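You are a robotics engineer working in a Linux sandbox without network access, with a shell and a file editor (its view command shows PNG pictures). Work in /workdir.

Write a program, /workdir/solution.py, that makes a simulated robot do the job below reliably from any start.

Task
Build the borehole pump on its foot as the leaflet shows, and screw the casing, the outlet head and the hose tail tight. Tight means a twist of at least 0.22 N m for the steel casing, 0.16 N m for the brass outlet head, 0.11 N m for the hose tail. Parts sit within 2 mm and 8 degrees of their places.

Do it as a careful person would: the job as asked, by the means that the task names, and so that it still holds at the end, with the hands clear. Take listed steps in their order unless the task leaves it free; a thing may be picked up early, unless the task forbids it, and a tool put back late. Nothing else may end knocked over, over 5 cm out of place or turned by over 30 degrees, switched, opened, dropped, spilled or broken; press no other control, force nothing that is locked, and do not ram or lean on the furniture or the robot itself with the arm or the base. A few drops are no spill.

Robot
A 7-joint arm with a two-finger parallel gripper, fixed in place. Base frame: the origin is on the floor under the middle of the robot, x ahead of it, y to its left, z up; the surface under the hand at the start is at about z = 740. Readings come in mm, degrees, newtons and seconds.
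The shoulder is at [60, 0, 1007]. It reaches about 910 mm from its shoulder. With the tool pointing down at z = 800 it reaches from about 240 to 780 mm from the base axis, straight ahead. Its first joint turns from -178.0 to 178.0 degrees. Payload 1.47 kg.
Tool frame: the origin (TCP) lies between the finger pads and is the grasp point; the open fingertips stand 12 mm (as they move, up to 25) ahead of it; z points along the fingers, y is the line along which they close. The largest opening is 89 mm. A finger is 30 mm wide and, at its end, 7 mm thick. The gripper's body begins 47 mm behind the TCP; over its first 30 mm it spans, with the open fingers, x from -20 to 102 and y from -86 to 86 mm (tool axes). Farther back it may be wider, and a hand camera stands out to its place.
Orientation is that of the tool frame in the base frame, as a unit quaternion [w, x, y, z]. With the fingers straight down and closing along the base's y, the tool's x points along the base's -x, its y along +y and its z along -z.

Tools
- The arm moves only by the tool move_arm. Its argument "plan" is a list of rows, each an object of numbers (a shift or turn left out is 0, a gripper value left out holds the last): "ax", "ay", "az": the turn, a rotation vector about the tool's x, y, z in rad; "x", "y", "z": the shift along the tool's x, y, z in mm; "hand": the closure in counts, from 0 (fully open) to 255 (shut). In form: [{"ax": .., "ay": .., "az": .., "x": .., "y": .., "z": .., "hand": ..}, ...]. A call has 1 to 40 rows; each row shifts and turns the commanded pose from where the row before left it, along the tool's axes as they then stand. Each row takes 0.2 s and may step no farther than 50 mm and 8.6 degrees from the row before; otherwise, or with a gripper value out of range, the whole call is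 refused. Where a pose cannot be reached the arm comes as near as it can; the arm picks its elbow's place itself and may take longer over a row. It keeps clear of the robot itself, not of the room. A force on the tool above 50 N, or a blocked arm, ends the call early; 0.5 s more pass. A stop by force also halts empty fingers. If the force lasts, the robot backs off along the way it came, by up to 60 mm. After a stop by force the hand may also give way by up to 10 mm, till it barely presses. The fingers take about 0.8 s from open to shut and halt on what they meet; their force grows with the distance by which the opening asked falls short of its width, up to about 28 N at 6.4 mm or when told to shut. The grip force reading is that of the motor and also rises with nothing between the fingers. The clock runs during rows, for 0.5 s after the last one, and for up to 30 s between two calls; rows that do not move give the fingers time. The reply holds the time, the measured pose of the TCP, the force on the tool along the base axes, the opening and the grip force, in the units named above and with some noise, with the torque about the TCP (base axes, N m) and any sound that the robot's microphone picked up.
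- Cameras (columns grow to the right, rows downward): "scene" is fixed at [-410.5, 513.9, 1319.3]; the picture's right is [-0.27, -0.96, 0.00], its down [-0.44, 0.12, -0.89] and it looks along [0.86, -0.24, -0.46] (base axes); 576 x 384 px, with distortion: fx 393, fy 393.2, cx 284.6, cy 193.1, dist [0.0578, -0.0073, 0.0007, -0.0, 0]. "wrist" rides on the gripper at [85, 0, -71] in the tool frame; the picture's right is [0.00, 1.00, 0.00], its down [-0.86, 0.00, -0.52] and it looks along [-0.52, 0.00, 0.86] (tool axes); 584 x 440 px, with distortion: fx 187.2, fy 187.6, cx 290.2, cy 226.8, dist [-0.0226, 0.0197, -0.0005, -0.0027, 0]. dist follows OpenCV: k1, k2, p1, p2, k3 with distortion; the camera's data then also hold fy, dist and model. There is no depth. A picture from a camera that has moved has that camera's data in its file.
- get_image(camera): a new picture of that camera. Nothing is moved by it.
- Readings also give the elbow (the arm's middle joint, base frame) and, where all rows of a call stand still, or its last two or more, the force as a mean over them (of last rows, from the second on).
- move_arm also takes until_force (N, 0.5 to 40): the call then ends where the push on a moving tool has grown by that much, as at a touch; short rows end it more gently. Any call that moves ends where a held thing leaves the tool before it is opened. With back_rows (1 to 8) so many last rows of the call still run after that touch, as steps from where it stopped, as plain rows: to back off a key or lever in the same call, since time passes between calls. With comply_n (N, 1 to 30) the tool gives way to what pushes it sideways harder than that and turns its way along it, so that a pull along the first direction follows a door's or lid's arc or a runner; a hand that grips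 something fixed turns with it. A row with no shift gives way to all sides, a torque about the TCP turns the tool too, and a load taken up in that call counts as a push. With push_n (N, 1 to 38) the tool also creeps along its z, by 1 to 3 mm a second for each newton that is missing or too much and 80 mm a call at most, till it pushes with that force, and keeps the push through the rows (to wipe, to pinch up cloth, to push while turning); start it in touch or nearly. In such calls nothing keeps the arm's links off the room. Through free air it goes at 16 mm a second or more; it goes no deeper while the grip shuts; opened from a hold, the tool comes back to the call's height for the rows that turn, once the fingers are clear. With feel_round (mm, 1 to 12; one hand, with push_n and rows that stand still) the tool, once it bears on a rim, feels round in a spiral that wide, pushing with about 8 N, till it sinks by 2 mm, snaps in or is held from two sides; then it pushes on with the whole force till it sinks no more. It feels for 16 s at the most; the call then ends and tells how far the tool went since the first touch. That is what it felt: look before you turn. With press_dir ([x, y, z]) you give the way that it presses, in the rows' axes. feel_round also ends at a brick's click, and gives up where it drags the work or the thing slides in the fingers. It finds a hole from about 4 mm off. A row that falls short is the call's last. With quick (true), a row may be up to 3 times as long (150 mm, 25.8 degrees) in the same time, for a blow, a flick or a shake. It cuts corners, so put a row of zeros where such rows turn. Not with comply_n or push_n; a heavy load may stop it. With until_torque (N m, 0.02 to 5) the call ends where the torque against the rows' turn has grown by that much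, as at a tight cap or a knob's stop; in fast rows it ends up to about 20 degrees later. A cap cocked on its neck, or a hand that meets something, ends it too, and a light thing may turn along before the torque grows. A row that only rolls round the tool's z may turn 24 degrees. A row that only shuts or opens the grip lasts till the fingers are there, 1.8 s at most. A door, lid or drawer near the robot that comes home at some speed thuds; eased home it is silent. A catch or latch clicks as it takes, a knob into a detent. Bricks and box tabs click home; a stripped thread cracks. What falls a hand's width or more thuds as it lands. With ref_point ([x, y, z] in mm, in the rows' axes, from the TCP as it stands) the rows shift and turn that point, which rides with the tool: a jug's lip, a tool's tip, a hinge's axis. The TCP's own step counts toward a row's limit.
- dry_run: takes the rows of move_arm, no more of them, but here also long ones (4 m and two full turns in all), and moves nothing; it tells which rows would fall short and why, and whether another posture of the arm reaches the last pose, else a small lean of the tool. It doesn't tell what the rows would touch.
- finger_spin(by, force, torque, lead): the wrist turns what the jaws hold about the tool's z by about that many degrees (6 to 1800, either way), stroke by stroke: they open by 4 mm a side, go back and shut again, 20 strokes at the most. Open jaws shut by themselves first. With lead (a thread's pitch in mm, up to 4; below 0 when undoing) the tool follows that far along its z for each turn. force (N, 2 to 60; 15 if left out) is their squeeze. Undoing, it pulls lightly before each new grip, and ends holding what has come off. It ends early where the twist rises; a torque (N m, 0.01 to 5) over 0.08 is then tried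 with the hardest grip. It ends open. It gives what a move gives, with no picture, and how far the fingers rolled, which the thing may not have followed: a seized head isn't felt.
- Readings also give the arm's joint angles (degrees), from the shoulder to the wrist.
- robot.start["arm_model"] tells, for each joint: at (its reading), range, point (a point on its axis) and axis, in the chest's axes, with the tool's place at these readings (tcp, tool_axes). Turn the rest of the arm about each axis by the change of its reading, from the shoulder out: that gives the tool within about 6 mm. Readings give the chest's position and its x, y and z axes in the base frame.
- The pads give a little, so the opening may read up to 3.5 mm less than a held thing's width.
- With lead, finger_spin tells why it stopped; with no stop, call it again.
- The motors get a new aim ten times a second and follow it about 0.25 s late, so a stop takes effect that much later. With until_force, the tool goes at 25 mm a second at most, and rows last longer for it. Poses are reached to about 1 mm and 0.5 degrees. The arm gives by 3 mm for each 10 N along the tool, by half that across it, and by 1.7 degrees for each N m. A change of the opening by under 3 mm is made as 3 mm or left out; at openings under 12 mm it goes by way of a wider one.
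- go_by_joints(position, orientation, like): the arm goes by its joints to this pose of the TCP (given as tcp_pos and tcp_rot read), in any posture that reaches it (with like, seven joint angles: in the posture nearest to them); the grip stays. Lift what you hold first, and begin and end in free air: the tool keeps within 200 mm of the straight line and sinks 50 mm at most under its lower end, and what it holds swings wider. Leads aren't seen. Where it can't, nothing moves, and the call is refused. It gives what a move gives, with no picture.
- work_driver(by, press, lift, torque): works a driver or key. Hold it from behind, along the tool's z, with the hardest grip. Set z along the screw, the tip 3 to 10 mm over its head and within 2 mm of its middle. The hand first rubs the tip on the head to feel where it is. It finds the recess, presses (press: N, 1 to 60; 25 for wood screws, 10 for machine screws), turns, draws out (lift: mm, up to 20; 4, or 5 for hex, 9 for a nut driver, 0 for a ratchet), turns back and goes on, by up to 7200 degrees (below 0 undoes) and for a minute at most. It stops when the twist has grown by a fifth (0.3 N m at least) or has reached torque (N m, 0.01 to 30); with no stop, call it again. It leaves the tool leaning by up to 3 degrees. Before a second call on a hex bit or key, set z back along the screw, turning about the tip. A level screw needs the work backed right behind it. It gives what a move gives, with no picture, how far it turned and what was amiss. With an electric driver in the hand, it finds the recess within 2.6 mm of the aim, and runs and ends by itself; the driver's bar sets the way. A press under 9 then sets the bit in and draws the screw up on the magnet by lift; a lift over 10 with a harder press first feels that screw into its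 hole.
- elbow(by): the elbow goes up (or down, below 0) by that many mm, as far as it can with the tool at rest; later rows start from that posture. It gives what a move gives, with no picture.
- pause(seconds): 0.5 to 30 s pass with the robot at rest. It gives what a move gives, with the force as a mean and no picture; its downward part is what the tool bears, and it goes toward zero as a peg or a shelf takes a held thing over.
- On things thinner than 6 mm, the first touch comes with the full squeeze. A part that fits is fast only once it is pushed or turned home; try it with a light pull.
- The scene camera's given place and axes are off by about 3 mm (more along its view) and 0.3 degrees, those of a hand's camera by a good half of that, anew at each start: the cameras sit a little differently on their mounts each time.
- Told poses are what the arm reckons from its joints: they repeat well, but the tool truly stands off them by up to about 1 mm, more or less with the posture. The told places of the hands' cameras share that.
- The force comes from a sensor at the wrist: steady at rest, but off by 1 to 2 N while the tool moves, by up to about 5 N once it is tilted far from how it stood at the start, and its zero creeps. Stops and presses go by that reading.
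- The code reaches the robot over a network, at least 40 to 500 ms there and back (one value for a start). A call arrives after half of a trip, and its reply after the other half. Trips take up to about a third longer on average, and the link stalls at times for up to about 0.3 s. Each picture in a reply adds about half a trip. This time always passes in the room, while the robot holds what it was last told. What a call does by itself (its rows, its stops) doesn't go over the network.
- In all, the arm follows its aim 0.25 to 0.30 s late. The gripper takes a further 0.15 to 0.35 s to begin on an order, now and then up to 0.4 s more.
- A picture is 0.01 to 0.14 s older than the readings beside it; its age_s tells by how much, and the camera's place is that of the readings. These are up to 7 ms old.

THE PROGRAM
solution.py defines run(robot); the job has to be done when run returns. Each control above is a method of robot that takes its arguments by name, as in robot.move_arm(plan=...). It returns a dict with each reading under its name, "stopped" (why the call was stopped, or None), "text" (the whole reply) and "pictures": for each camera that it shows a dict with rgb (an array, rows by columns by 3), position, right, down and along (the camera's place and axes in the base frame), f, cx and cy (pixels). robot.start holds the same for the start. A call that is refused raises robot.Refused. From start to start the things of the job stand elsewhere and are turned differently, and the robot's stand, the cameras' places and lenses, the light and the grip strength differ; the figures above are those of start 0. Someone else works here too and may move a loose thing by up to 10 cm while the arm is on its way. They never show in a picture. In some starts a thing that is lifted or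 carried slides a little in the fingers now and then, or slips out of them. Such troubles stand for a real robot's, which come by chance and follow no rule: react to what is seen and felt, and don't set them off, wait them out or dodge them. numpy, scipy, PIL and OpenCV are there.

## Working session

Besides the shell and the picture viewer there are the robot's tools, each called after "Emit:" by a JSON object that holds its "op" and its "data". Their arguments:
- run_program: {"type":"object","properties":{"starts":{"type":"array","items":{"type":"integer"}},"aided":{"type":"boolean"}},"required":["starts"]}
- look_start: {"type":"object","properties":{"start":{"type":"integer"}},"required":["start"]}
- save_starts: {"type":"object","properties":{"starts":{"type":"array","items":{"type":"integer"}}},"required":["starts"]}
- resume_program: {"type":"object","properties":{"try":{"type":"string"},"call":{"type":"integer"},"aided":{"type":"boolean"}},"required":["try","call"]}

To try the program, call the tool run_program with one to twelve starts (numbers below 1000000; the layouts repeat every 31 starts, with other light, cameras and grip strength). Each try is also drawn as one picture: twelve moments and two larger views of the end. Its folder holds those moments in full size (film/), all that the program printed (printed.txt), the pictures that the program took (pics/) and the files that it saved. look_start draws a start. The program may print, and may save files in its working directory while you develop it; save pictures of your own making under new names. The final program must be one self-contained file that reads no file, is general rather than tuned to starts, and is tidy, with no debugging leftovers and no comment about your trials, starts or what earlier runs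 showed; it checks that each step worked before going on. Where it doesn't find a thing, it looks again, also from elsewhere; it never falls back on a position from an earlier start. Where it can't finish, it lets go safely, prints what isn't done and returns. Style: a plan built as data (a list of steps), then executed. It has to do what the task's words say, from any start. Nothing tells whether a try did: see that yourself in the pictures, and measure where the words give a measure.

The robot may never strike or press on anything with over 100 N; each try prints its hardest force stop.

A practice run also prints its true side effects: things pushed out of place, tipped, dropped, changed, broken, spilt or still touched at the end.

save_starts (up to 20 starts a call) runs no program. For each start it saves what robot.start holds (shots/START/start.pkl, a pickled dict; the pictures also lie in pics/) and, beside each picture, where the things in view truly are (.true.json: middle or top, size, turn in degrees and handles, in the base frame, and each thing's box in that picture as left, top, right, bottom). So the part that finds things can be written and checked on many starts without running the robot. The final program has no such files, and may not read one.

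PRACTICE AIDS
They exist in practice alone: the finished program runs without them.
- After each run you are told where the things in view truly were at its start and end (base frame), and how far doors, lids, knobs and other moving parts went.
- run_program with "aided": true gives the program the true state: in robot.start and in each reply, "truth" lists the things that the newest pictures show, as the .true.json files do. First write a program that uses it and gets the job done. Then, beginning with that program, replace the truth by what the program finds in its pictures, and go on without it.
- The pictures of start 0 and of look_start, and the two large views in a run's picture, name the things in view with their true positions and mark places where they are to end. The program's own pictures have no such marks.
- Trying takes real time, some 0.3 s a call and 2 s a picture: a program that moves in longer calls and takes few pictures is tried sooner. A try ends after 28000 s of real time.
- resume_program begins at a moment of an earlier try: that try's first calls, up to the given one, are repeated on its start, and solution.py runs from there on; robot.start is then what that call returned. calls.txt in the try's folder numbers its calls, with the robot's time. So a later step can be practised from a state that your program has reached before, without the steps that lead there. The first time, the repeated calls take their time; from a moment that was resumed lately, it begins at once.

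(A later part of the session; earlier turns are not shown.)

View /workdir/tmp/all_wrist0.png

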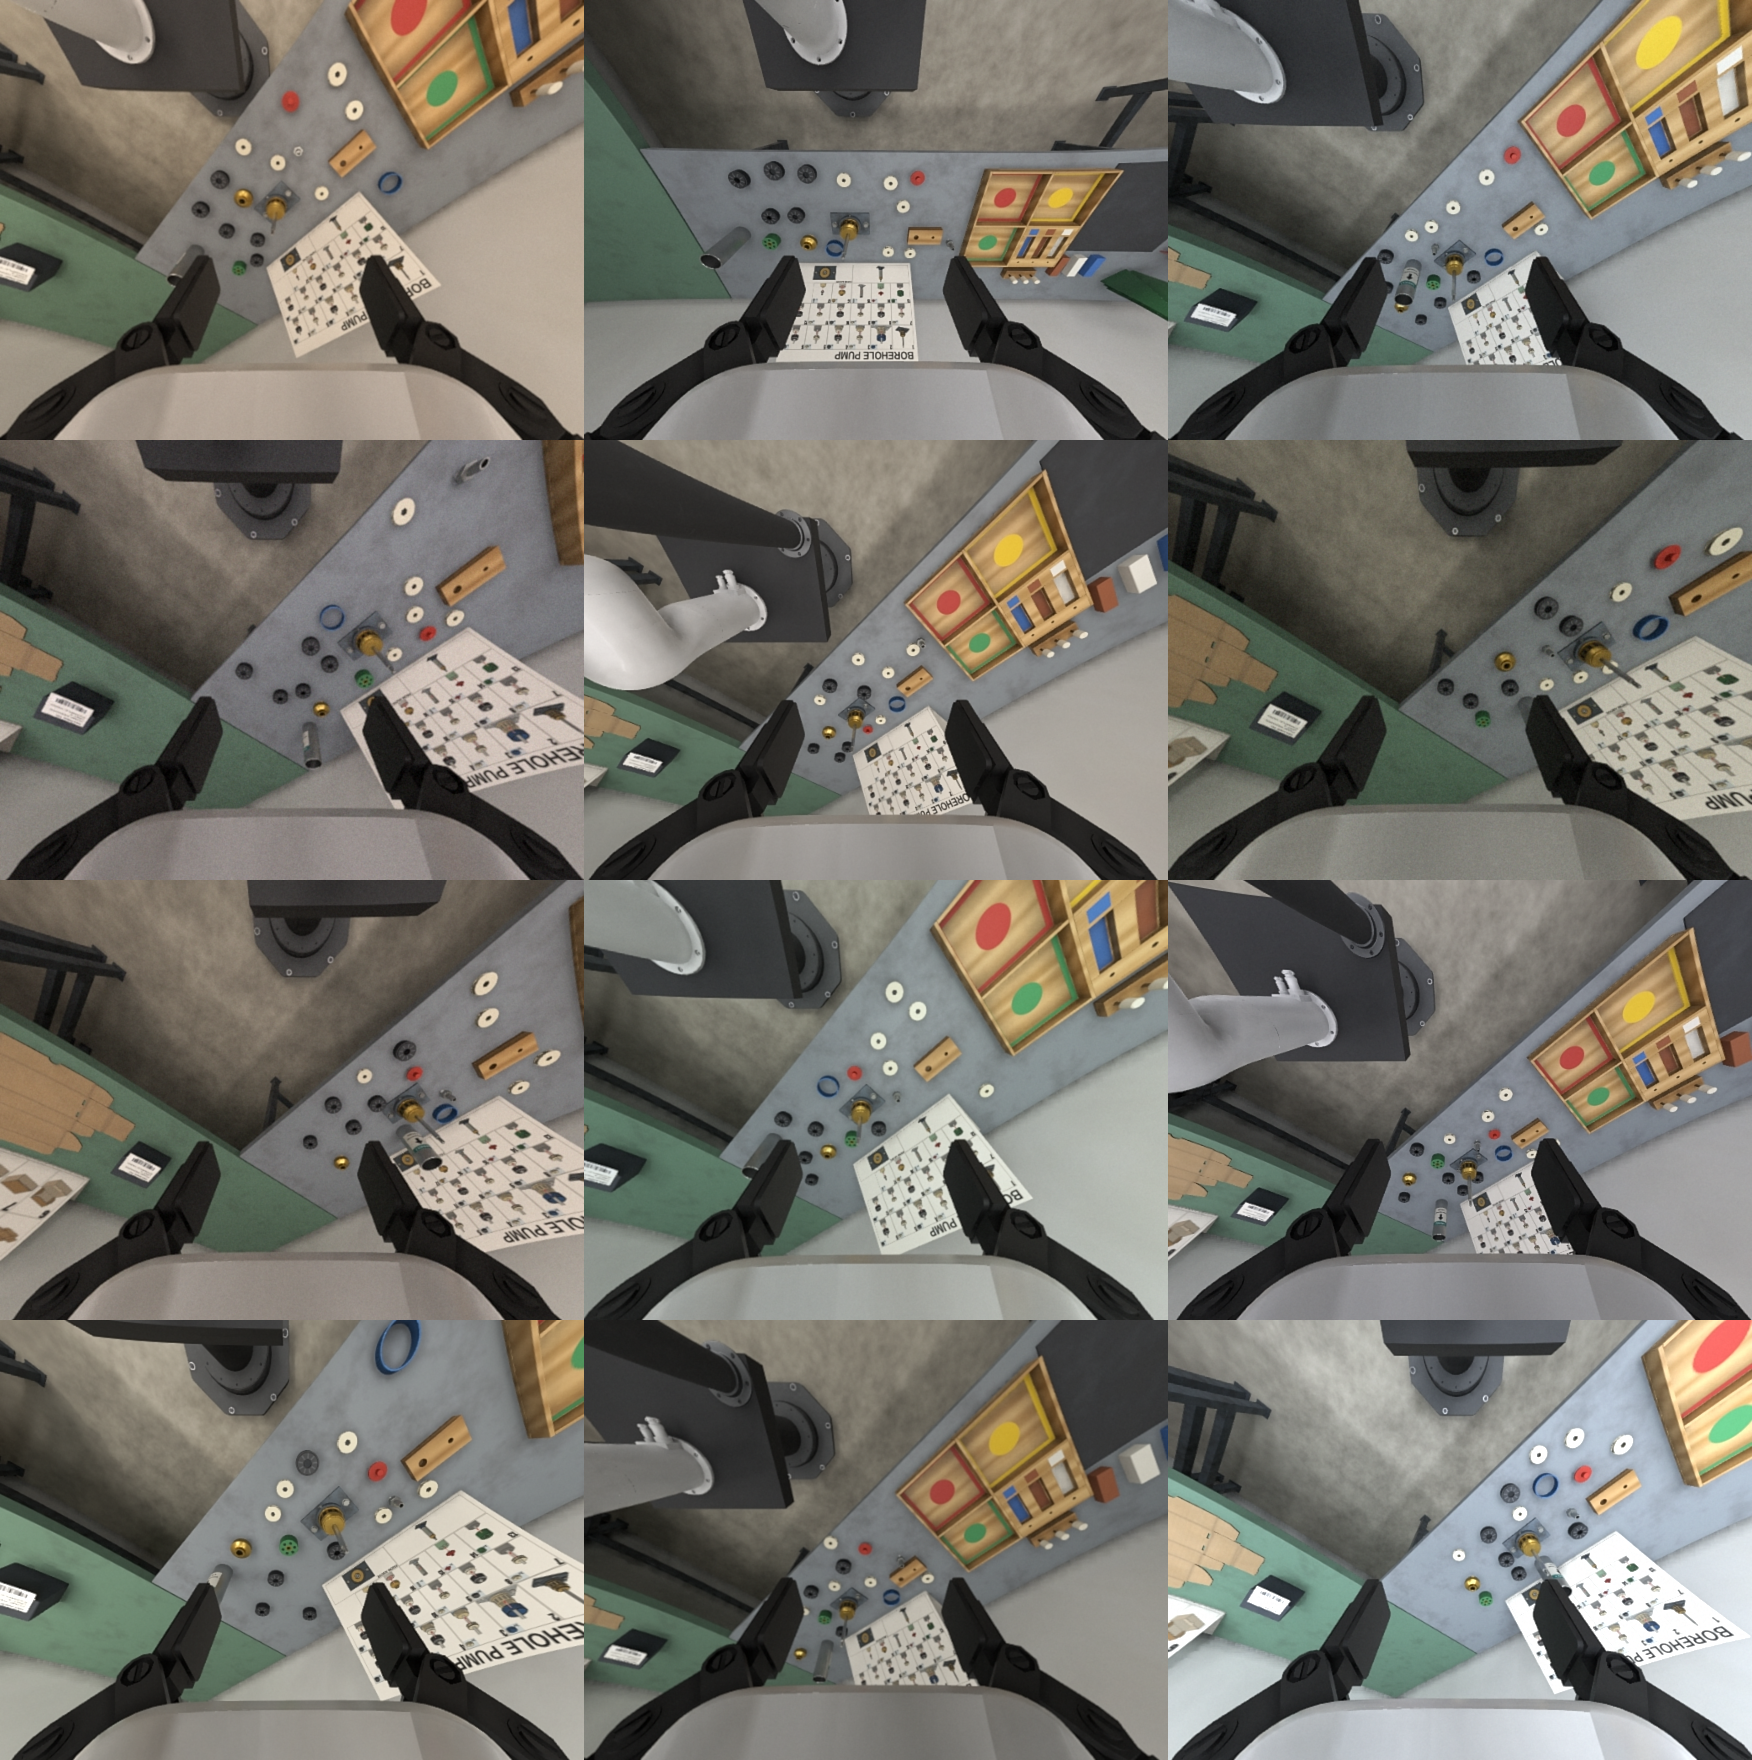

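```bash
cd /workdir; cat > tmp/stats2.py <<'E'
import json,pickle,numpy as np
for s in range(31):
    T={}
    for c in('scene','wrist'):
        for t in json.load(open(f'shots/{s}/pics/000_{c}.true.json'))['things']:
            T[(t['name'],tuple(t['centre']))]=t
    L=list(T.values())
    for t in L:
        r=np.hypot(t['centre'][0]-60,t['centre'][1])
        if t['tilt'] or t['foot_top_z'][0]!=740: print(s,'ODD',t)
        if r>740: print(s,'far',t['name'],t['centre'],round(r))
    for i,a in enumerate(L):
        for b in L[:i]:
            d=np.hypot(a['centre'][0]-b['centre'][0],a['centre'][1]-b['centre'][1])
            if d<62: print(s,'close',a['name'],a['centre'],b['name'],b['centre'],round(d))
E
python3 tmp/stats2.py
python3 -c "
import cv2, numpy as np
ims=[cv2.resize(cv2.imread(f'shots/{s}/pics/000_scene.png'),None,fx=1.5,fy=1.5,interpolation=cv2.INTER_CUBIC) for s in (13,15,18,20,28,24)]
cv2.imwrite('tmp/odd.png',np.vstack([np.hstack(ims[i*2:i*2+2]) for i in range(3)]))
"
```

```text
0 close hose tail [292.0, 351.0, 763.0] cream impeller [323.0, 298.0, 746.0] 61
2 far cream impeller [438.0, 661.0, 746.0] 761
2 far black diffuser [781.0, 336.0, 751.0] 795
2 far black diffuser [894.0, 249.0, 751.0] 870
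2 far brass outlet head [796.0, 182.0, 758.0] 758
3 far steel casing [832.0, 196.0, 812.0] 796
4 close hose tail [156.0, 494.0, 763.0] cream impeller [185.0, 476.0, 746.0] 34
6 far cream impeller [531.0, 591.0, 746.0] 756
6 far green shaft guide [762.0, 236.0, 755.0] 741
6 far brass outlet head [828.0, 130.0, 758.0] 779
7 far cream impeller [393.0, 725.0, 746.0] 798
8 far cream impeller [457.0, 696.0, 746.0] 801
8 far cream impeller [504.0, 627.0, 746.0] 768
8 far black diffuser [712.0, 378.0, 751.0] 754
8 far steel casing [814.0, 283.0, 812.0] 805
9 far black diffuser [817.0, 133.0, 751.0] 769
9 far black diffuser [839.0, 295.0, 751.0] 833
9 close hose tail [441.0, 474.0, 763.0] cream impeller [480.0, 460.0, 746.0] 41
10 far steel casing [780.0, 248.0, 812.0] 762
10 far brass outlet head [837.0, 120.0, 758.0] 786
11 far green shaft guide [833.0, 112.0, 755.0] 781
13 far blue intake screen [482.0, 614.0, 751.0] 745
13 far green shaft guide [862.0, 199.0, 755.0] 826
13 close hose tail [510.0, 467.0, 763.0] cream impeller [482.0, 432.0, 746.0] 45
14 far steel casing [847.0, 195.0, 812.0] 811
15 ODD {'name': 'red poppet', 'centre': [499.0, 345.0, 755.0], 'size': [40.0, 39.0, 30.0], 'yaw': -124.0, 'tilt': 180, 'foot_top_z': [740.0, 770.0], 'box': [329, 185, 342, 198]}
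16 far green shaft guide [862.0, 220.0, 755.0] 832
17 far cream impeller [460.0, 660.0, 746.0] 772
17 far steel casing [899.0, 291.0, 812.0] 888
17 far brass outlet head [870.0, 131.0, 758.0] 821
18 far black diffuser [838.0, 273.0, 751.0] 825
18 far black diffuser [822.0, 134.0, 751.0] 774
18 ODD {'name': 'hose tail', 'centre': [332.0, 350.0, 751.0], 'size': [22.0, 25.0, 46.0], 'yaw': 51.0, 'tilt': 90, 'foot_top_z': [734.0, 768.0], 'box': [320, 117, 340, 140]}
18 close hose tail [332.0, 350.0, 751.0] cream impeller [304.0, 335.0, 745.0] 32
19 far black diffuser [833.0, 50.0, 751.0] 775
20 far black diffuser [713.0, -432.0, 751.0] 783
20 ODD {'name': 'red poppet', 'centre': [405.0, -29.0, 758.0], 'size': [40.0, 39.0, 30.0], 'yaw': 30.0, 'tilt': 57, 'foot_top_z': [728.0, 788.0], 'box': [288, 158, 301, 175]}
20 far steel casing [560.0, -566.0, 812.0] 755
20 close red poppet [405.0, -29.0, 758.0] cream impeller [397.0, 2.0, 746.0] 32
21 far cream impeller [420.0, 668.0, 746.0] 759
22 far black diffuser [882.0, 51.0, 751.0] 824
24 far steel casing [913.0, 226.0, 812.0] 882
28 ODD {'name': 'red poppet', 'centre': [546.0, -6.0, 766.0], 'size': [40.0, 39.0, 30.0], 'yaw': 147.0, 'tilt': 0, 'foot_top_z': [751.0, 781.0], 'box': [180, 186, 198, 202]}
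28 far steel casing [766.0, -472.0, 812.0] 849
28 far brass outlet head [749.0, -367.0, 758.0] 781
28 close red poppet [546.0, -6.0, 766.0] cream impeller [544.0, 5.0, 745.0] 11
29 far red poppet [804.0, 139.0, 755.0] 757
30 far black diffuser [805.0, 81.0, 751.0] 749
30 far cream impeller [512.0, 642.0, 746.0] 785
30 far steel casing [865.0, 193.0, 812.0] 828
```

View /workdir/tmp/odd.png

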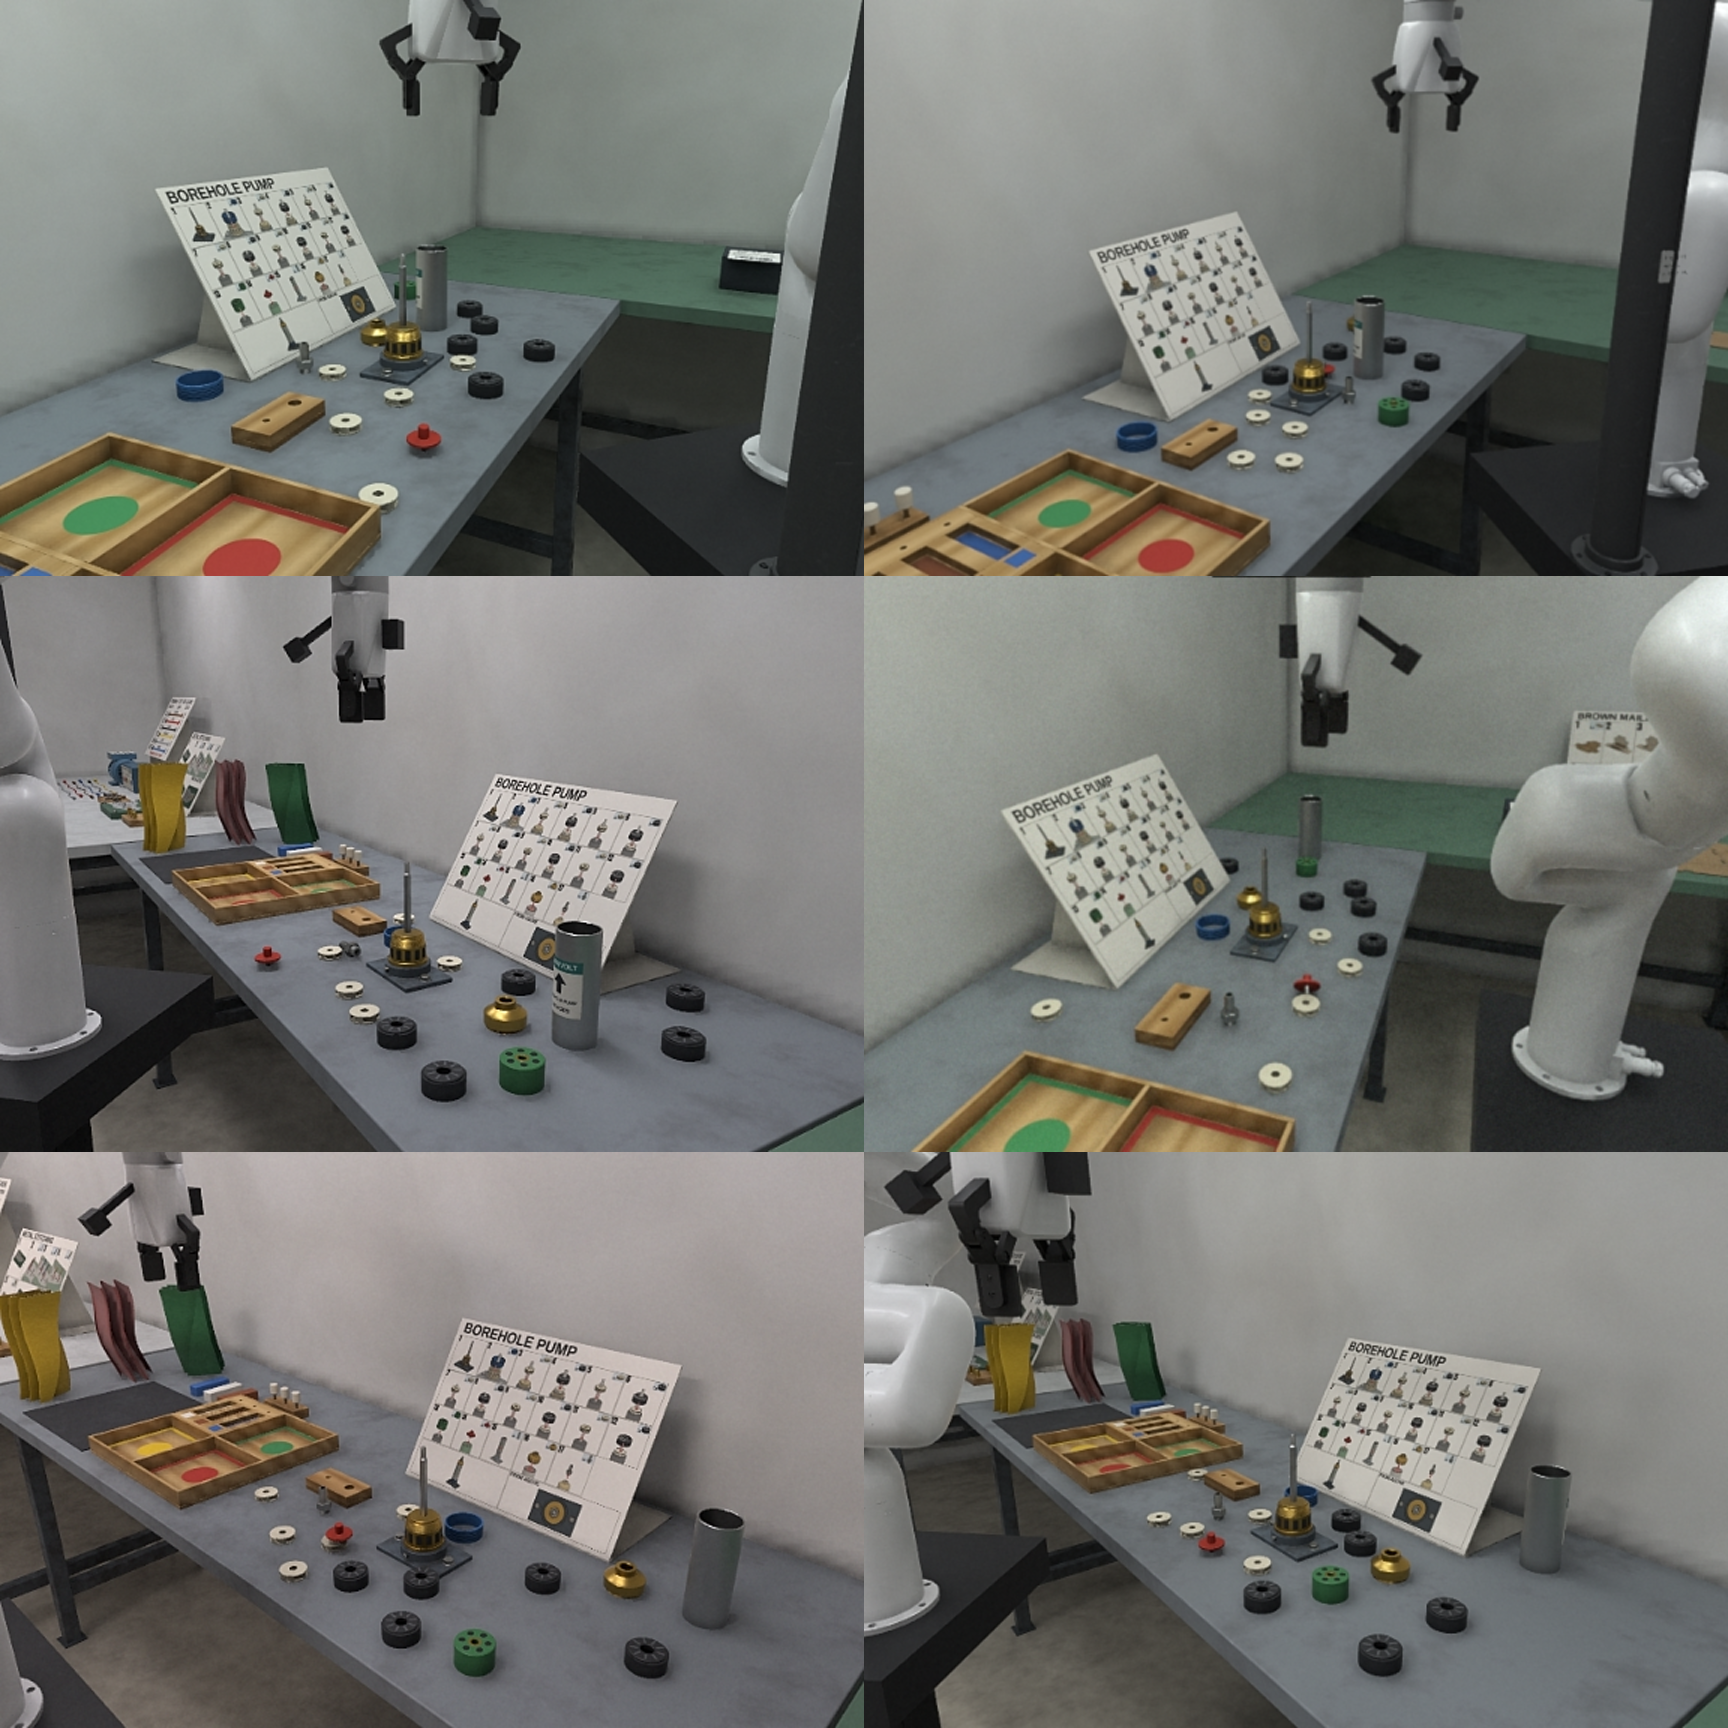

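```bash
cd /workdir; mkdir -p dev; cat > dev/base.py <<'E'
import numpy as np, cv2
from scipy.spatial.transform import Rotation as Rot

def project(cam, P):
    d = np.asarray(P, float) - cam['position']
    z = d @ cam['along']
    x, y = d @ cam['right'] / z, d @ cam['down'] / z
    k1, k2, p1, p2, k3 = cam['dist']
    r2 = x * x + y * y
    g = 1 + r2 * (k1 + r2 * (k2 + r2 * k3))
    u = x * g + 2 * p1 * x * y + p2 * (r2 + 2 * x * x)
    v = y * g + p1 * (r2 + 2 * y * y) + 2 * p2 * x * y
    return np.stack([cam['f'] * u + cam['cx'], cam['fy'] * v + cam['cy']], -1)

def rays(cam, uv):
    uv = np.asarray(uv, float)
    K = np.array([[cam['f'], 0, cam['cx']], [0, cam['fy'], cam['cy']], [0, 0, 1]])
    n = cv2.undistortPointsIter(uv.reshape(-1, 1, 2), K, np.asarray(cam['dist'], float), None, None, (3, 30, 1e-9)).reshape(uv.shape)
    return n[..., :1] * cam['right'] + n[..., 1:] * cam['down'] + cam['along']

def on_plane(cam, uv, z):
    d = rays(cam, uv)
    return cam['position'] + d * ((z - cam['position'][2]) / d[..., 2:])

def triangulate(cams, uvs):
    A = np.zeros((3, 3)); b = np.zeros(3)
    for c, uv in zip(cams, uvs):
        d = rays(c, np.array(uv, float)); d /= np.linalg.norm(d)
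        M = np.eye(3) - np.outer(d, d); A += M; b += M @ c['position']
    return np.linalg.solve(A, b)

def pose_of(r):
    w, x, y, z = r['tcp_rot']
    return np.array(r['tcp_pos'], float), Rot.from_quat([x, y, z, w]).as_matrix()

def down(yaw):
    "fingers down, camera side (tool x) towards yaw degrees"
    c, s = np.cos(np.radians(yaw)), np.sin(np.radians(yaw))
    return np.array([[c, s, 0], [s, -c, 0], [0, 0, -1.0]])

def rows_to(p0, R0, p1, R1, step=45, turn=8):
    rv = Rot.from_matrix(R0.T @ R1).as_rotvec()
    n = int(max(1, np.ceil(np.linalg.norm(p1 - p0) / step), np.ceil(np.degrees(np.linalg.norm(rv)) / turn)))
    rows = []
    for i in range(n):
        R = R0 @ Rot.from_rotvec(rv * i / n).as_matrix()
        d = R.T @ (p1 - p0) / n
        rows.append(dict(x=float(d[0]), y=float(d[1]), z=float(d[2]), ax=float(rv[0] / n), ay=float(rv[1] / n), az=float(rv[2] / n)))
    return rows
E
cat > dev/io_.py <<'E'
import json,pickle,numpy as np,cv2
def loadpic(path):
    c=json.load(open(path[:-4]+'.json'))
    for k in('position','right','down','along','dist'): c[k]=np.array(c[k],float)
    c['rgb']=cv2.imread(path)[...,::-1].copy()
    return c
def start(s): return pickle.load(open(f'/workdir/shots/{s}/start.pkl','rb'))
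def truth(s):
    T={}
    for c in('scene','wrist'):
        for t in json.load(open(f'/workdir/shots/{s}/pics/000_{c}.true.json'))['things']:
            T[(t['name'],tuple(t['centre']))]=t
    return list(T.values())
E
cd dev; python3 -c "
from base import *; from io_ import *
d=start(1); s=d['pictures']['scene']; w=d['pictures']['wrist']
print(on_plane(s,np.array([[395,870],[737,622],[210,797]])/3,740))
print('foot plate',on_plane(s,np.array([[678,813],[766,843],[850,763]])/3,746))
print('shaft tip',triangulate([s,w],[np.array([760,589])/3,(261,256)]))
print('leaf top left',triangulate([s,w],[np.array([165,478])/3,(331,363)]))
"
```

```text
[[ 688.06515889  253.30204497  740.        ]
 [ 684.12937282 -162.37206057  740.        ]
 [ 871.79568585  257.01357891  740.        ]]
foot plate [[551.32053977 112.14544562 746.        ]
 [476.31713567 110.47042442 746.        ]
 [473.75118786  -5.04062383 746.        ]]
shaft tip [517.2808467   45.35229932 907.32905716]
leaf top left [856.72630558 243.08335466 997.056603  ]
```

View /workdir/tmp/s1_wrist.png

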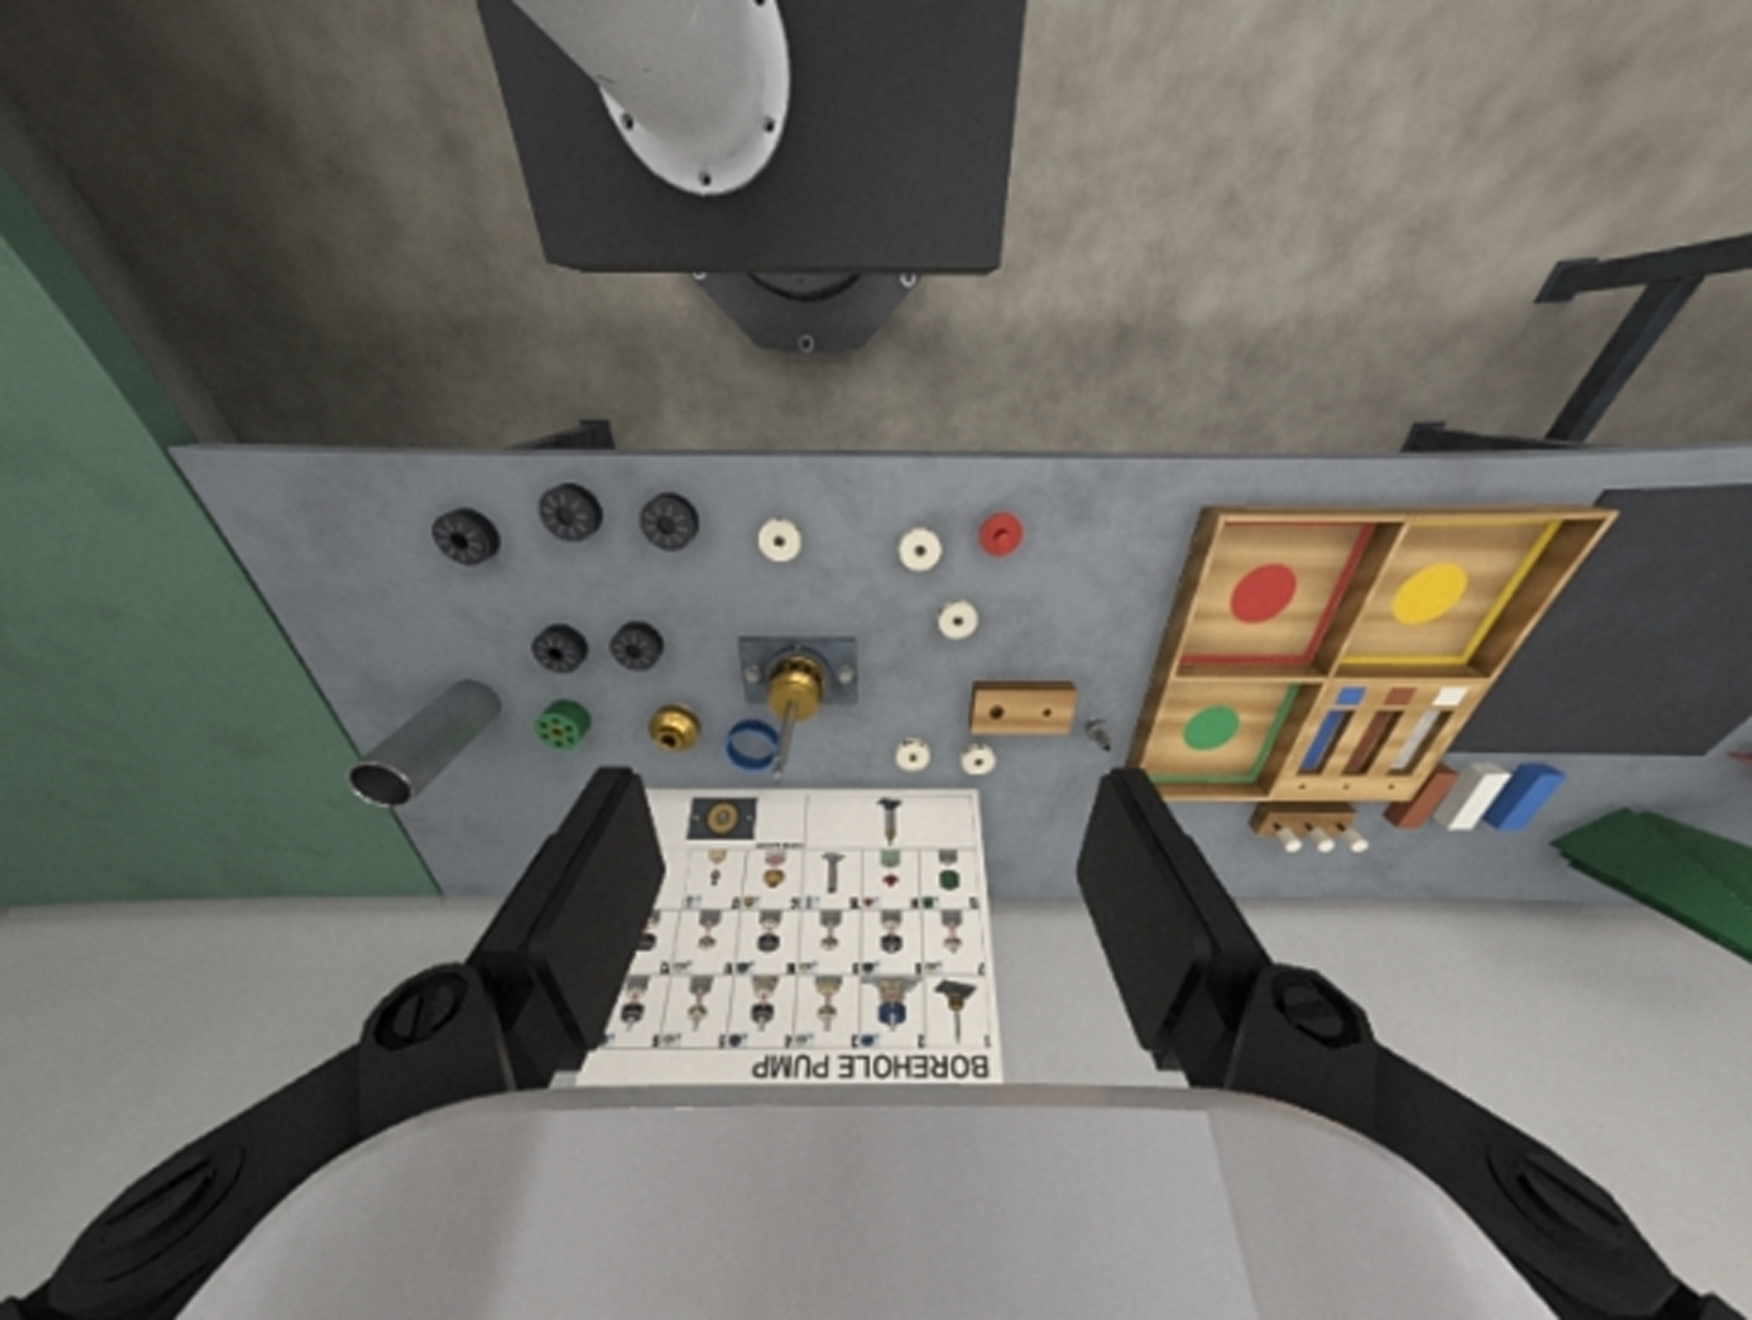

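```bash
cd /workdir; cat > dev/ex1.py <<'E'

def run(robot):
    st = {'r': robot.start}
    def go(p, R, **k):
        p0, R0 = pose_of(st['r'])
        st['r'] = robot.move_arm(plan=rows_to(p0, R0, np.array(p, float), R), **k)
        print(st['r']['t'], np.round(p), st['r']['tcp_pos'], st['r']['stopped'], list(st['r']['pictures']))
    def shot(tag):
        r = robot.get_image(camera='wrist'); print('shot', tag, list(r.keys()))
    R = Rot.from_euler('y', -25, degrees=True).as_matrix() @ down(180)
    n = np.array([-0.832, 0, 0.554]); up = np.array([0.554, 0, 0.832])
    for s, ys in ((225, (180, 50, -80)), (130, (-80, 50, 180))):
        for y in ys:
            c = np.array([686, y, 740]) + up * s + n * 145
            go(c - R @ np.array([85, 0, -71]), R)
            shot('leaf')
    print(st['r']['text'])
    go([560, 180, 1000], down(180))
    for name, (x, y, z) in dict(imp=(456, 206, 800), pop=(366, 238, 820), tail=(589, 375, 830)).items():
        go([x, y, 1000], down(180)); go([x, y, z], down(180)); shot(name); go([x, y, 1000], down(180))
    for name, (x, y, z) in dict(shaft=(515, 50, 935), dif=(357, -69, 800), guide=(583, -229, 810), head=(590, -105, 820), cas=(560, -327, 920)).items():
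        go([x, y, 1000], down(180)); go([x, y, z], down(180)); shot(name); go([x, y, 1000], down(180))
    print(robot.dry_run(plan=[dict(x=-500, z=200)])['text'])
E
cat dev/base.py dev/ex1.py > solution.py
```

```text
(no output)
```

Emit:
{"op": "run_program", "data": {"starts": [1], "aided": true}}

```text
start 1: the program ran to its end; ended at 57 s after 46 calls; force stops 0; side effects: none; picture: runs/004_start1/film.png
truly, at the start (base frame, mm): blue intake screen middle [615.0, -20.0, 751.0], turned -179.0 degrees; cream impeller middle [632.0, 167.0, 746.0], turned 70.0 degrees; black diffuser middle [357.0, -69.0, 751.0], turned -123.0 degrees; cream impeller middle [383.0, 164.0, 746.0], turned 19.0 degrees; black diffuser middle [486.0, -127.0, 751.0], turned 7.0 degrees; cream impeller middle [456.0, 206.0, 746.0], turned 48.0 degrees; black diffuser middle [490.0, -208.0, 751.0], turned -136.0 degrees; cream impeller middle [638.0, 246.0, 746.0], turned 98.0 degrees; black diffuser middle [372.0, -262.0, 751.0], turned -165.0 degrees; cream impeller middle [375.0, 31.0, 746.0], turned -138.0 degrees; black diffuser middle [348.0, -158.0, 751.0], turned -70.0 degrees; green shaft guide middle [583.0, -229.0, 755.0], turned 51.0 degrees; red poppet middle [366.0, 238.0, 755.0], turned -14.0 degrees; steel casing middle [560.0, -327.0, 812.0], turned 4.0 degrees; brass outlet head middle [590.0, -105.0, 758.0], turned 65.0 degrees; hose tail middle [589.0, 375.0, 763.0], turned -6.0 degrees
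truly, at the end (base frame, mm): blue intake screen middle [615.0, -20.0, 751.0], turned -179.0 degrees; cream impeller middle [632.0, 167.0, 746.0], turned 70.0 degrees; black diffuser middle [357.0, -69.0, 751.0], turned -123.0 degrees; cream impeller middle [383.0, 164.0, 746.0], turned 19.0 degrees; black diffuser middle [486.0, -127.0, 751.0], turned 7.0 degrees; cream impeller middle [456.0, 206.0, 746.0], turned 48.0 degrees; black diffuser middle [490.0, -208.0, 751.0], turned -136.0 degrees; cream impeller middle [638.0, 246.0, 746.0], turned 98.0 degrees; black diffuser middle [372.0, -262.0, 751.0], turned -165.0 degrees; cream impeller middle [375.0, 31.0, 746.0], turned -138.0 degrees; black diffuser middle [348.0, -158.0, 751.0], turned -70.0 degrees; green shaft guide middle [583.0, -229.0, 755.0], turned 51.0 degrees; red poppet middle [366.0, 238.0, 755.0], turned -14.0 degrees; steel casing middle [560.0, -327.0, 812.0], turned 4.0 degrees; brass outlet head middle [590.0, -105.0, 758.0], turned 65.0 degrees; hose tail middle [589.0, 375.0, 763.0], turned -6.0 degrees
n', 'truth', 'pictures']
13.8 [744. 180. 900.] [744.4, 180.5, 900.7] None []
shot leaf ['stopped', 'text', 'taken', 'truth', 'pictures']
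t: 13.8
tcp_pos: [744.4, 180.5, 900.7]
tcp_rot: [0.216, -0.001, 0.976, -0.001]
force: [0.5, 0.6, 0.3]
wrist_torque: [-0.05, 0.1, -0.01]
opening: 88.8
finger_force: 0.0
joint angles: [-5.9, 38.3, 28.3, 86.8, -37.8, 38.9, -140.9]
elbow: [279.0, 2.8, 1207.9]
joints allow a turn about the tool's z of: [360.0, -40.0]
chest position: [-0.1, -0.0, 1007.1]
chest axes: [[1.0, 0.0002, 0.0], [-0.0002, 1.0, -0.0001], [0.0, 0.0001, 1.0]]
15.6 [ 560  180 1000] [560.6, 178.0, 998.8] None []
16.9 [ 456  206 1000] [456.1, 205.4, 1000.8] None []
18.5 [456 206 800] [454.0, 206.9, 800.4] None []
shot imp ['stopped', 'text', 'taken', 'truth', 'pictures']
20.4 [ 456  206 1000] [456.7, 205.6, 999.2] None []
21.6 [ 366  238 1000] [366.0, 237.5, 999.5] None []
23.1 [366 238 820] [366.7, 238.7, 820.7] None []
shot pop ['stopped', 'text', 'taken', 'truth', 'pictures']
24.7 [ 366  238 1000] [363.9, 237.6, 999.1] None []
26.7 [ 589  375 1000] [590.7, 373.9, 999.8] None []
28.3 [589 375 830] [588.0, 375.9, 830.2] None []
shot tail ['stopped', 'text', 'taken', 'truth', 'pictures']
30.0 [ 589  375 1000] [588.9, 373.9, 1000.2] None []
32.6 [ 515   50 1000] [515.9, 49.9, 1001.1] None []
33.8 [515  50 935] [515.0, 50.4, 935.1] None []
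shot shaft ['stopped', 'text', 'taken', 'truth', 'pictures']
35.0 [ 515   50 1000] [514.9, 49.5, 1000.4] None []
37.1 [ 357  -69 1000] [356.6, -69.3, 999.4] None []
38.8 [357 -69 800] [356.3, -70.2, 801.2] None []
shot dif ['stopped', 'text', 'taken', 'truth', 'pictures']
40.6 [ 357  -69 1000] [357.2, -69.0, 1000.3] None []
42.8 [ 583 -229 1000] [582.9, -229.3, 998.4] None []
44.8 [ 583 -229  810] [582.3, -229.2, 810.3] None []
shot guide ['stopped', 'text', 'taken', 'truth', 'pictures']
47.4 [ 583 -229 1000] [583.1, -230.3, 999.2] None []
48.8 [ 590 -105 1000] [588.2, -104.6, 999.3] None []
50.2 [ 590 -105  820] [591.5, -103.9, 820.7] None []
shot head ['stopped', 'text', 'taken', 'truth', 'pictures']
52.1 [ 590 -105 1000] [589.7, -105.4, 999.5] None []
53.9 [ 560 -327 1000] [561.0, -310.4, 998.7] None []
55.7 [ 560 -327  920] [561.1, -321.2, 941.3] None []
shot cas ['stopped', 'text', 'taken', 'truth', 'pictures']
56.7 [ 560 -327 1000] [559.1, -323.0, 960.5] None []
would fall short: row 1 (row 1: joint 7 at its end (1 is at the shoulder); short by 534.0 mm and 0.0 degrees; no clear posture reaches the last pose from here)
```

```bash
cd /workdir; ls runs/004_start1 runs/004_start1/pics runs/004_start1/film; head -c 1500 runs/004_start1/calls.txt; python3 -c "
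import cv2,glob,numpy as np
f=sorted(glob.glob('runs/004_start1/pics/*wrist.png'))
print(f)
f=[x for x in f if '000_' not in x]
ims=[cv2.resize(cv2.imread(x)[20:340,60:520],None,fx=1.8,fy=1.8,interpolation=cv2.INTER_CUBIC) for x in f[:6]]
cv2.imwrite('tmp/leaf.png',np.vstack([np.hstack(ims[i*2:i*2+2]) for i in range(3)]))
ims=[cv2.resize(cv2.imread(x)[100:370,170:420],None,fx=1.8,fy=1.8,interpolation=cv2.INTER_CUBIC) for x in f[6:14]]
cv2.imwrite('tmp/parts.png',np.vstack([np.hstack(ims[i*4:i*4+4]) for i in range(2)]))
"
```

```text
runs/004_start1:
calls.txt
film
film.png
pics
printed.txt
solution.py

runs/004_start1/film:
00_0s.png
01_6s.png
02_12s.png
03_19s.png
04_25s.png
05_30s.png
06_30s.png
07_35s.png
08_41s.png
09_47s.png
10_54s.png
11_57s.png

runs/004_start1/pics:
000_scene.json
000_scene.png
000_wrist.json
000_wrist.png
002_wrist.json
002_wrist.png
005_wrist.json
005_wrist.png
007_wrist.json
007_wrist.png
009_wrist.json
009_wrist.png
012_wrist.json
012_wrist.png
014_wrist.json
014_wrist.png
019_wrist.json
019_wrist.png
023_wrist.json
023_wrist.png
028_wrist.json
028_wrist.png
033_wrist.json
033_wrist.png
038_wrist.json
038_wrist.png
043_wrist.json
043_wrist.png
048_wrist.json
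048_wrist.png
053_wrist.json
053_wrist.png
1 4.0 s move_arm
2 4.1 s get_image
3 6.2 s move_arm
4 6.3 s get_image
5 8.4 s move_arm
6 8.5 s get_image
7 10.7 s move_arm
8 10.8 s get_image
9 12.2 s move_arm
10 12.3 s get_image
11 13.8 s move_arm
12 13.9 s get_image
13 15.6 s move_arm
14 16.9 s move_arm
15 18.5 s move_arm
16 18.6 s get_image
17 20.4 s move_arm
18 21.6 s move_arm
19 23.1 s move_arm
20 23.2 s get_image
21 24.7 s move_arm
22 26.7 s move_arm
23 28.3 s move_arm
24 28.4 s get_image
25 30.0 s move_arm
26 32.6 s move_arm
27 33.8 s move_arm
28 33.9 s get_image
29 35.0 s move_arm
30 37.1 s move_arm
31 38.8 s move_arm
32 38.9 s get_image
33 40.6 s move_arm
34 42.8 s move_arm
35 44.8 s move_arm
36 44.9 s get_image
37 47.4 s move_arm
38 48.8 s move_arm
39 50.2 s move_arm
40 50.4 s get_image
41 52.1 s move_arm
42 53.9 s move_arm
43 55.7 s move_arm
44 55.8 s get_image
45 56.7 s move_arm
46 56.8 s dry_run
['runs/004_start1/pics/000_wrist.png', 'runs/004_start1/pics/002_wrist.png', 'runs/004_start1/pics/005_wrist.png', 'runs/004_start1/pics/007_wrist.png', 'runs/004_start1/pics/009_wrist.png', 'runs/004_start1/pics/012_wrist.png', 'runs/004_start1/pics/014_wrist.png', 'runs/004_start1/pics/019_wrist.png', 'runs/004_start1/pics/023_wrist.png', 'runs/004_start1/pics/028_wrist.png', 'runs/004_start1/pics/033_wrist.png', 'runs/004_start1/pics/038_wrist.png', 'runs/004_start1/pics/043_wrist.png', 'runs/004_start1/pics/048_wrist.png', 'runs/004_start1/pics/053_wrist.png']
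```

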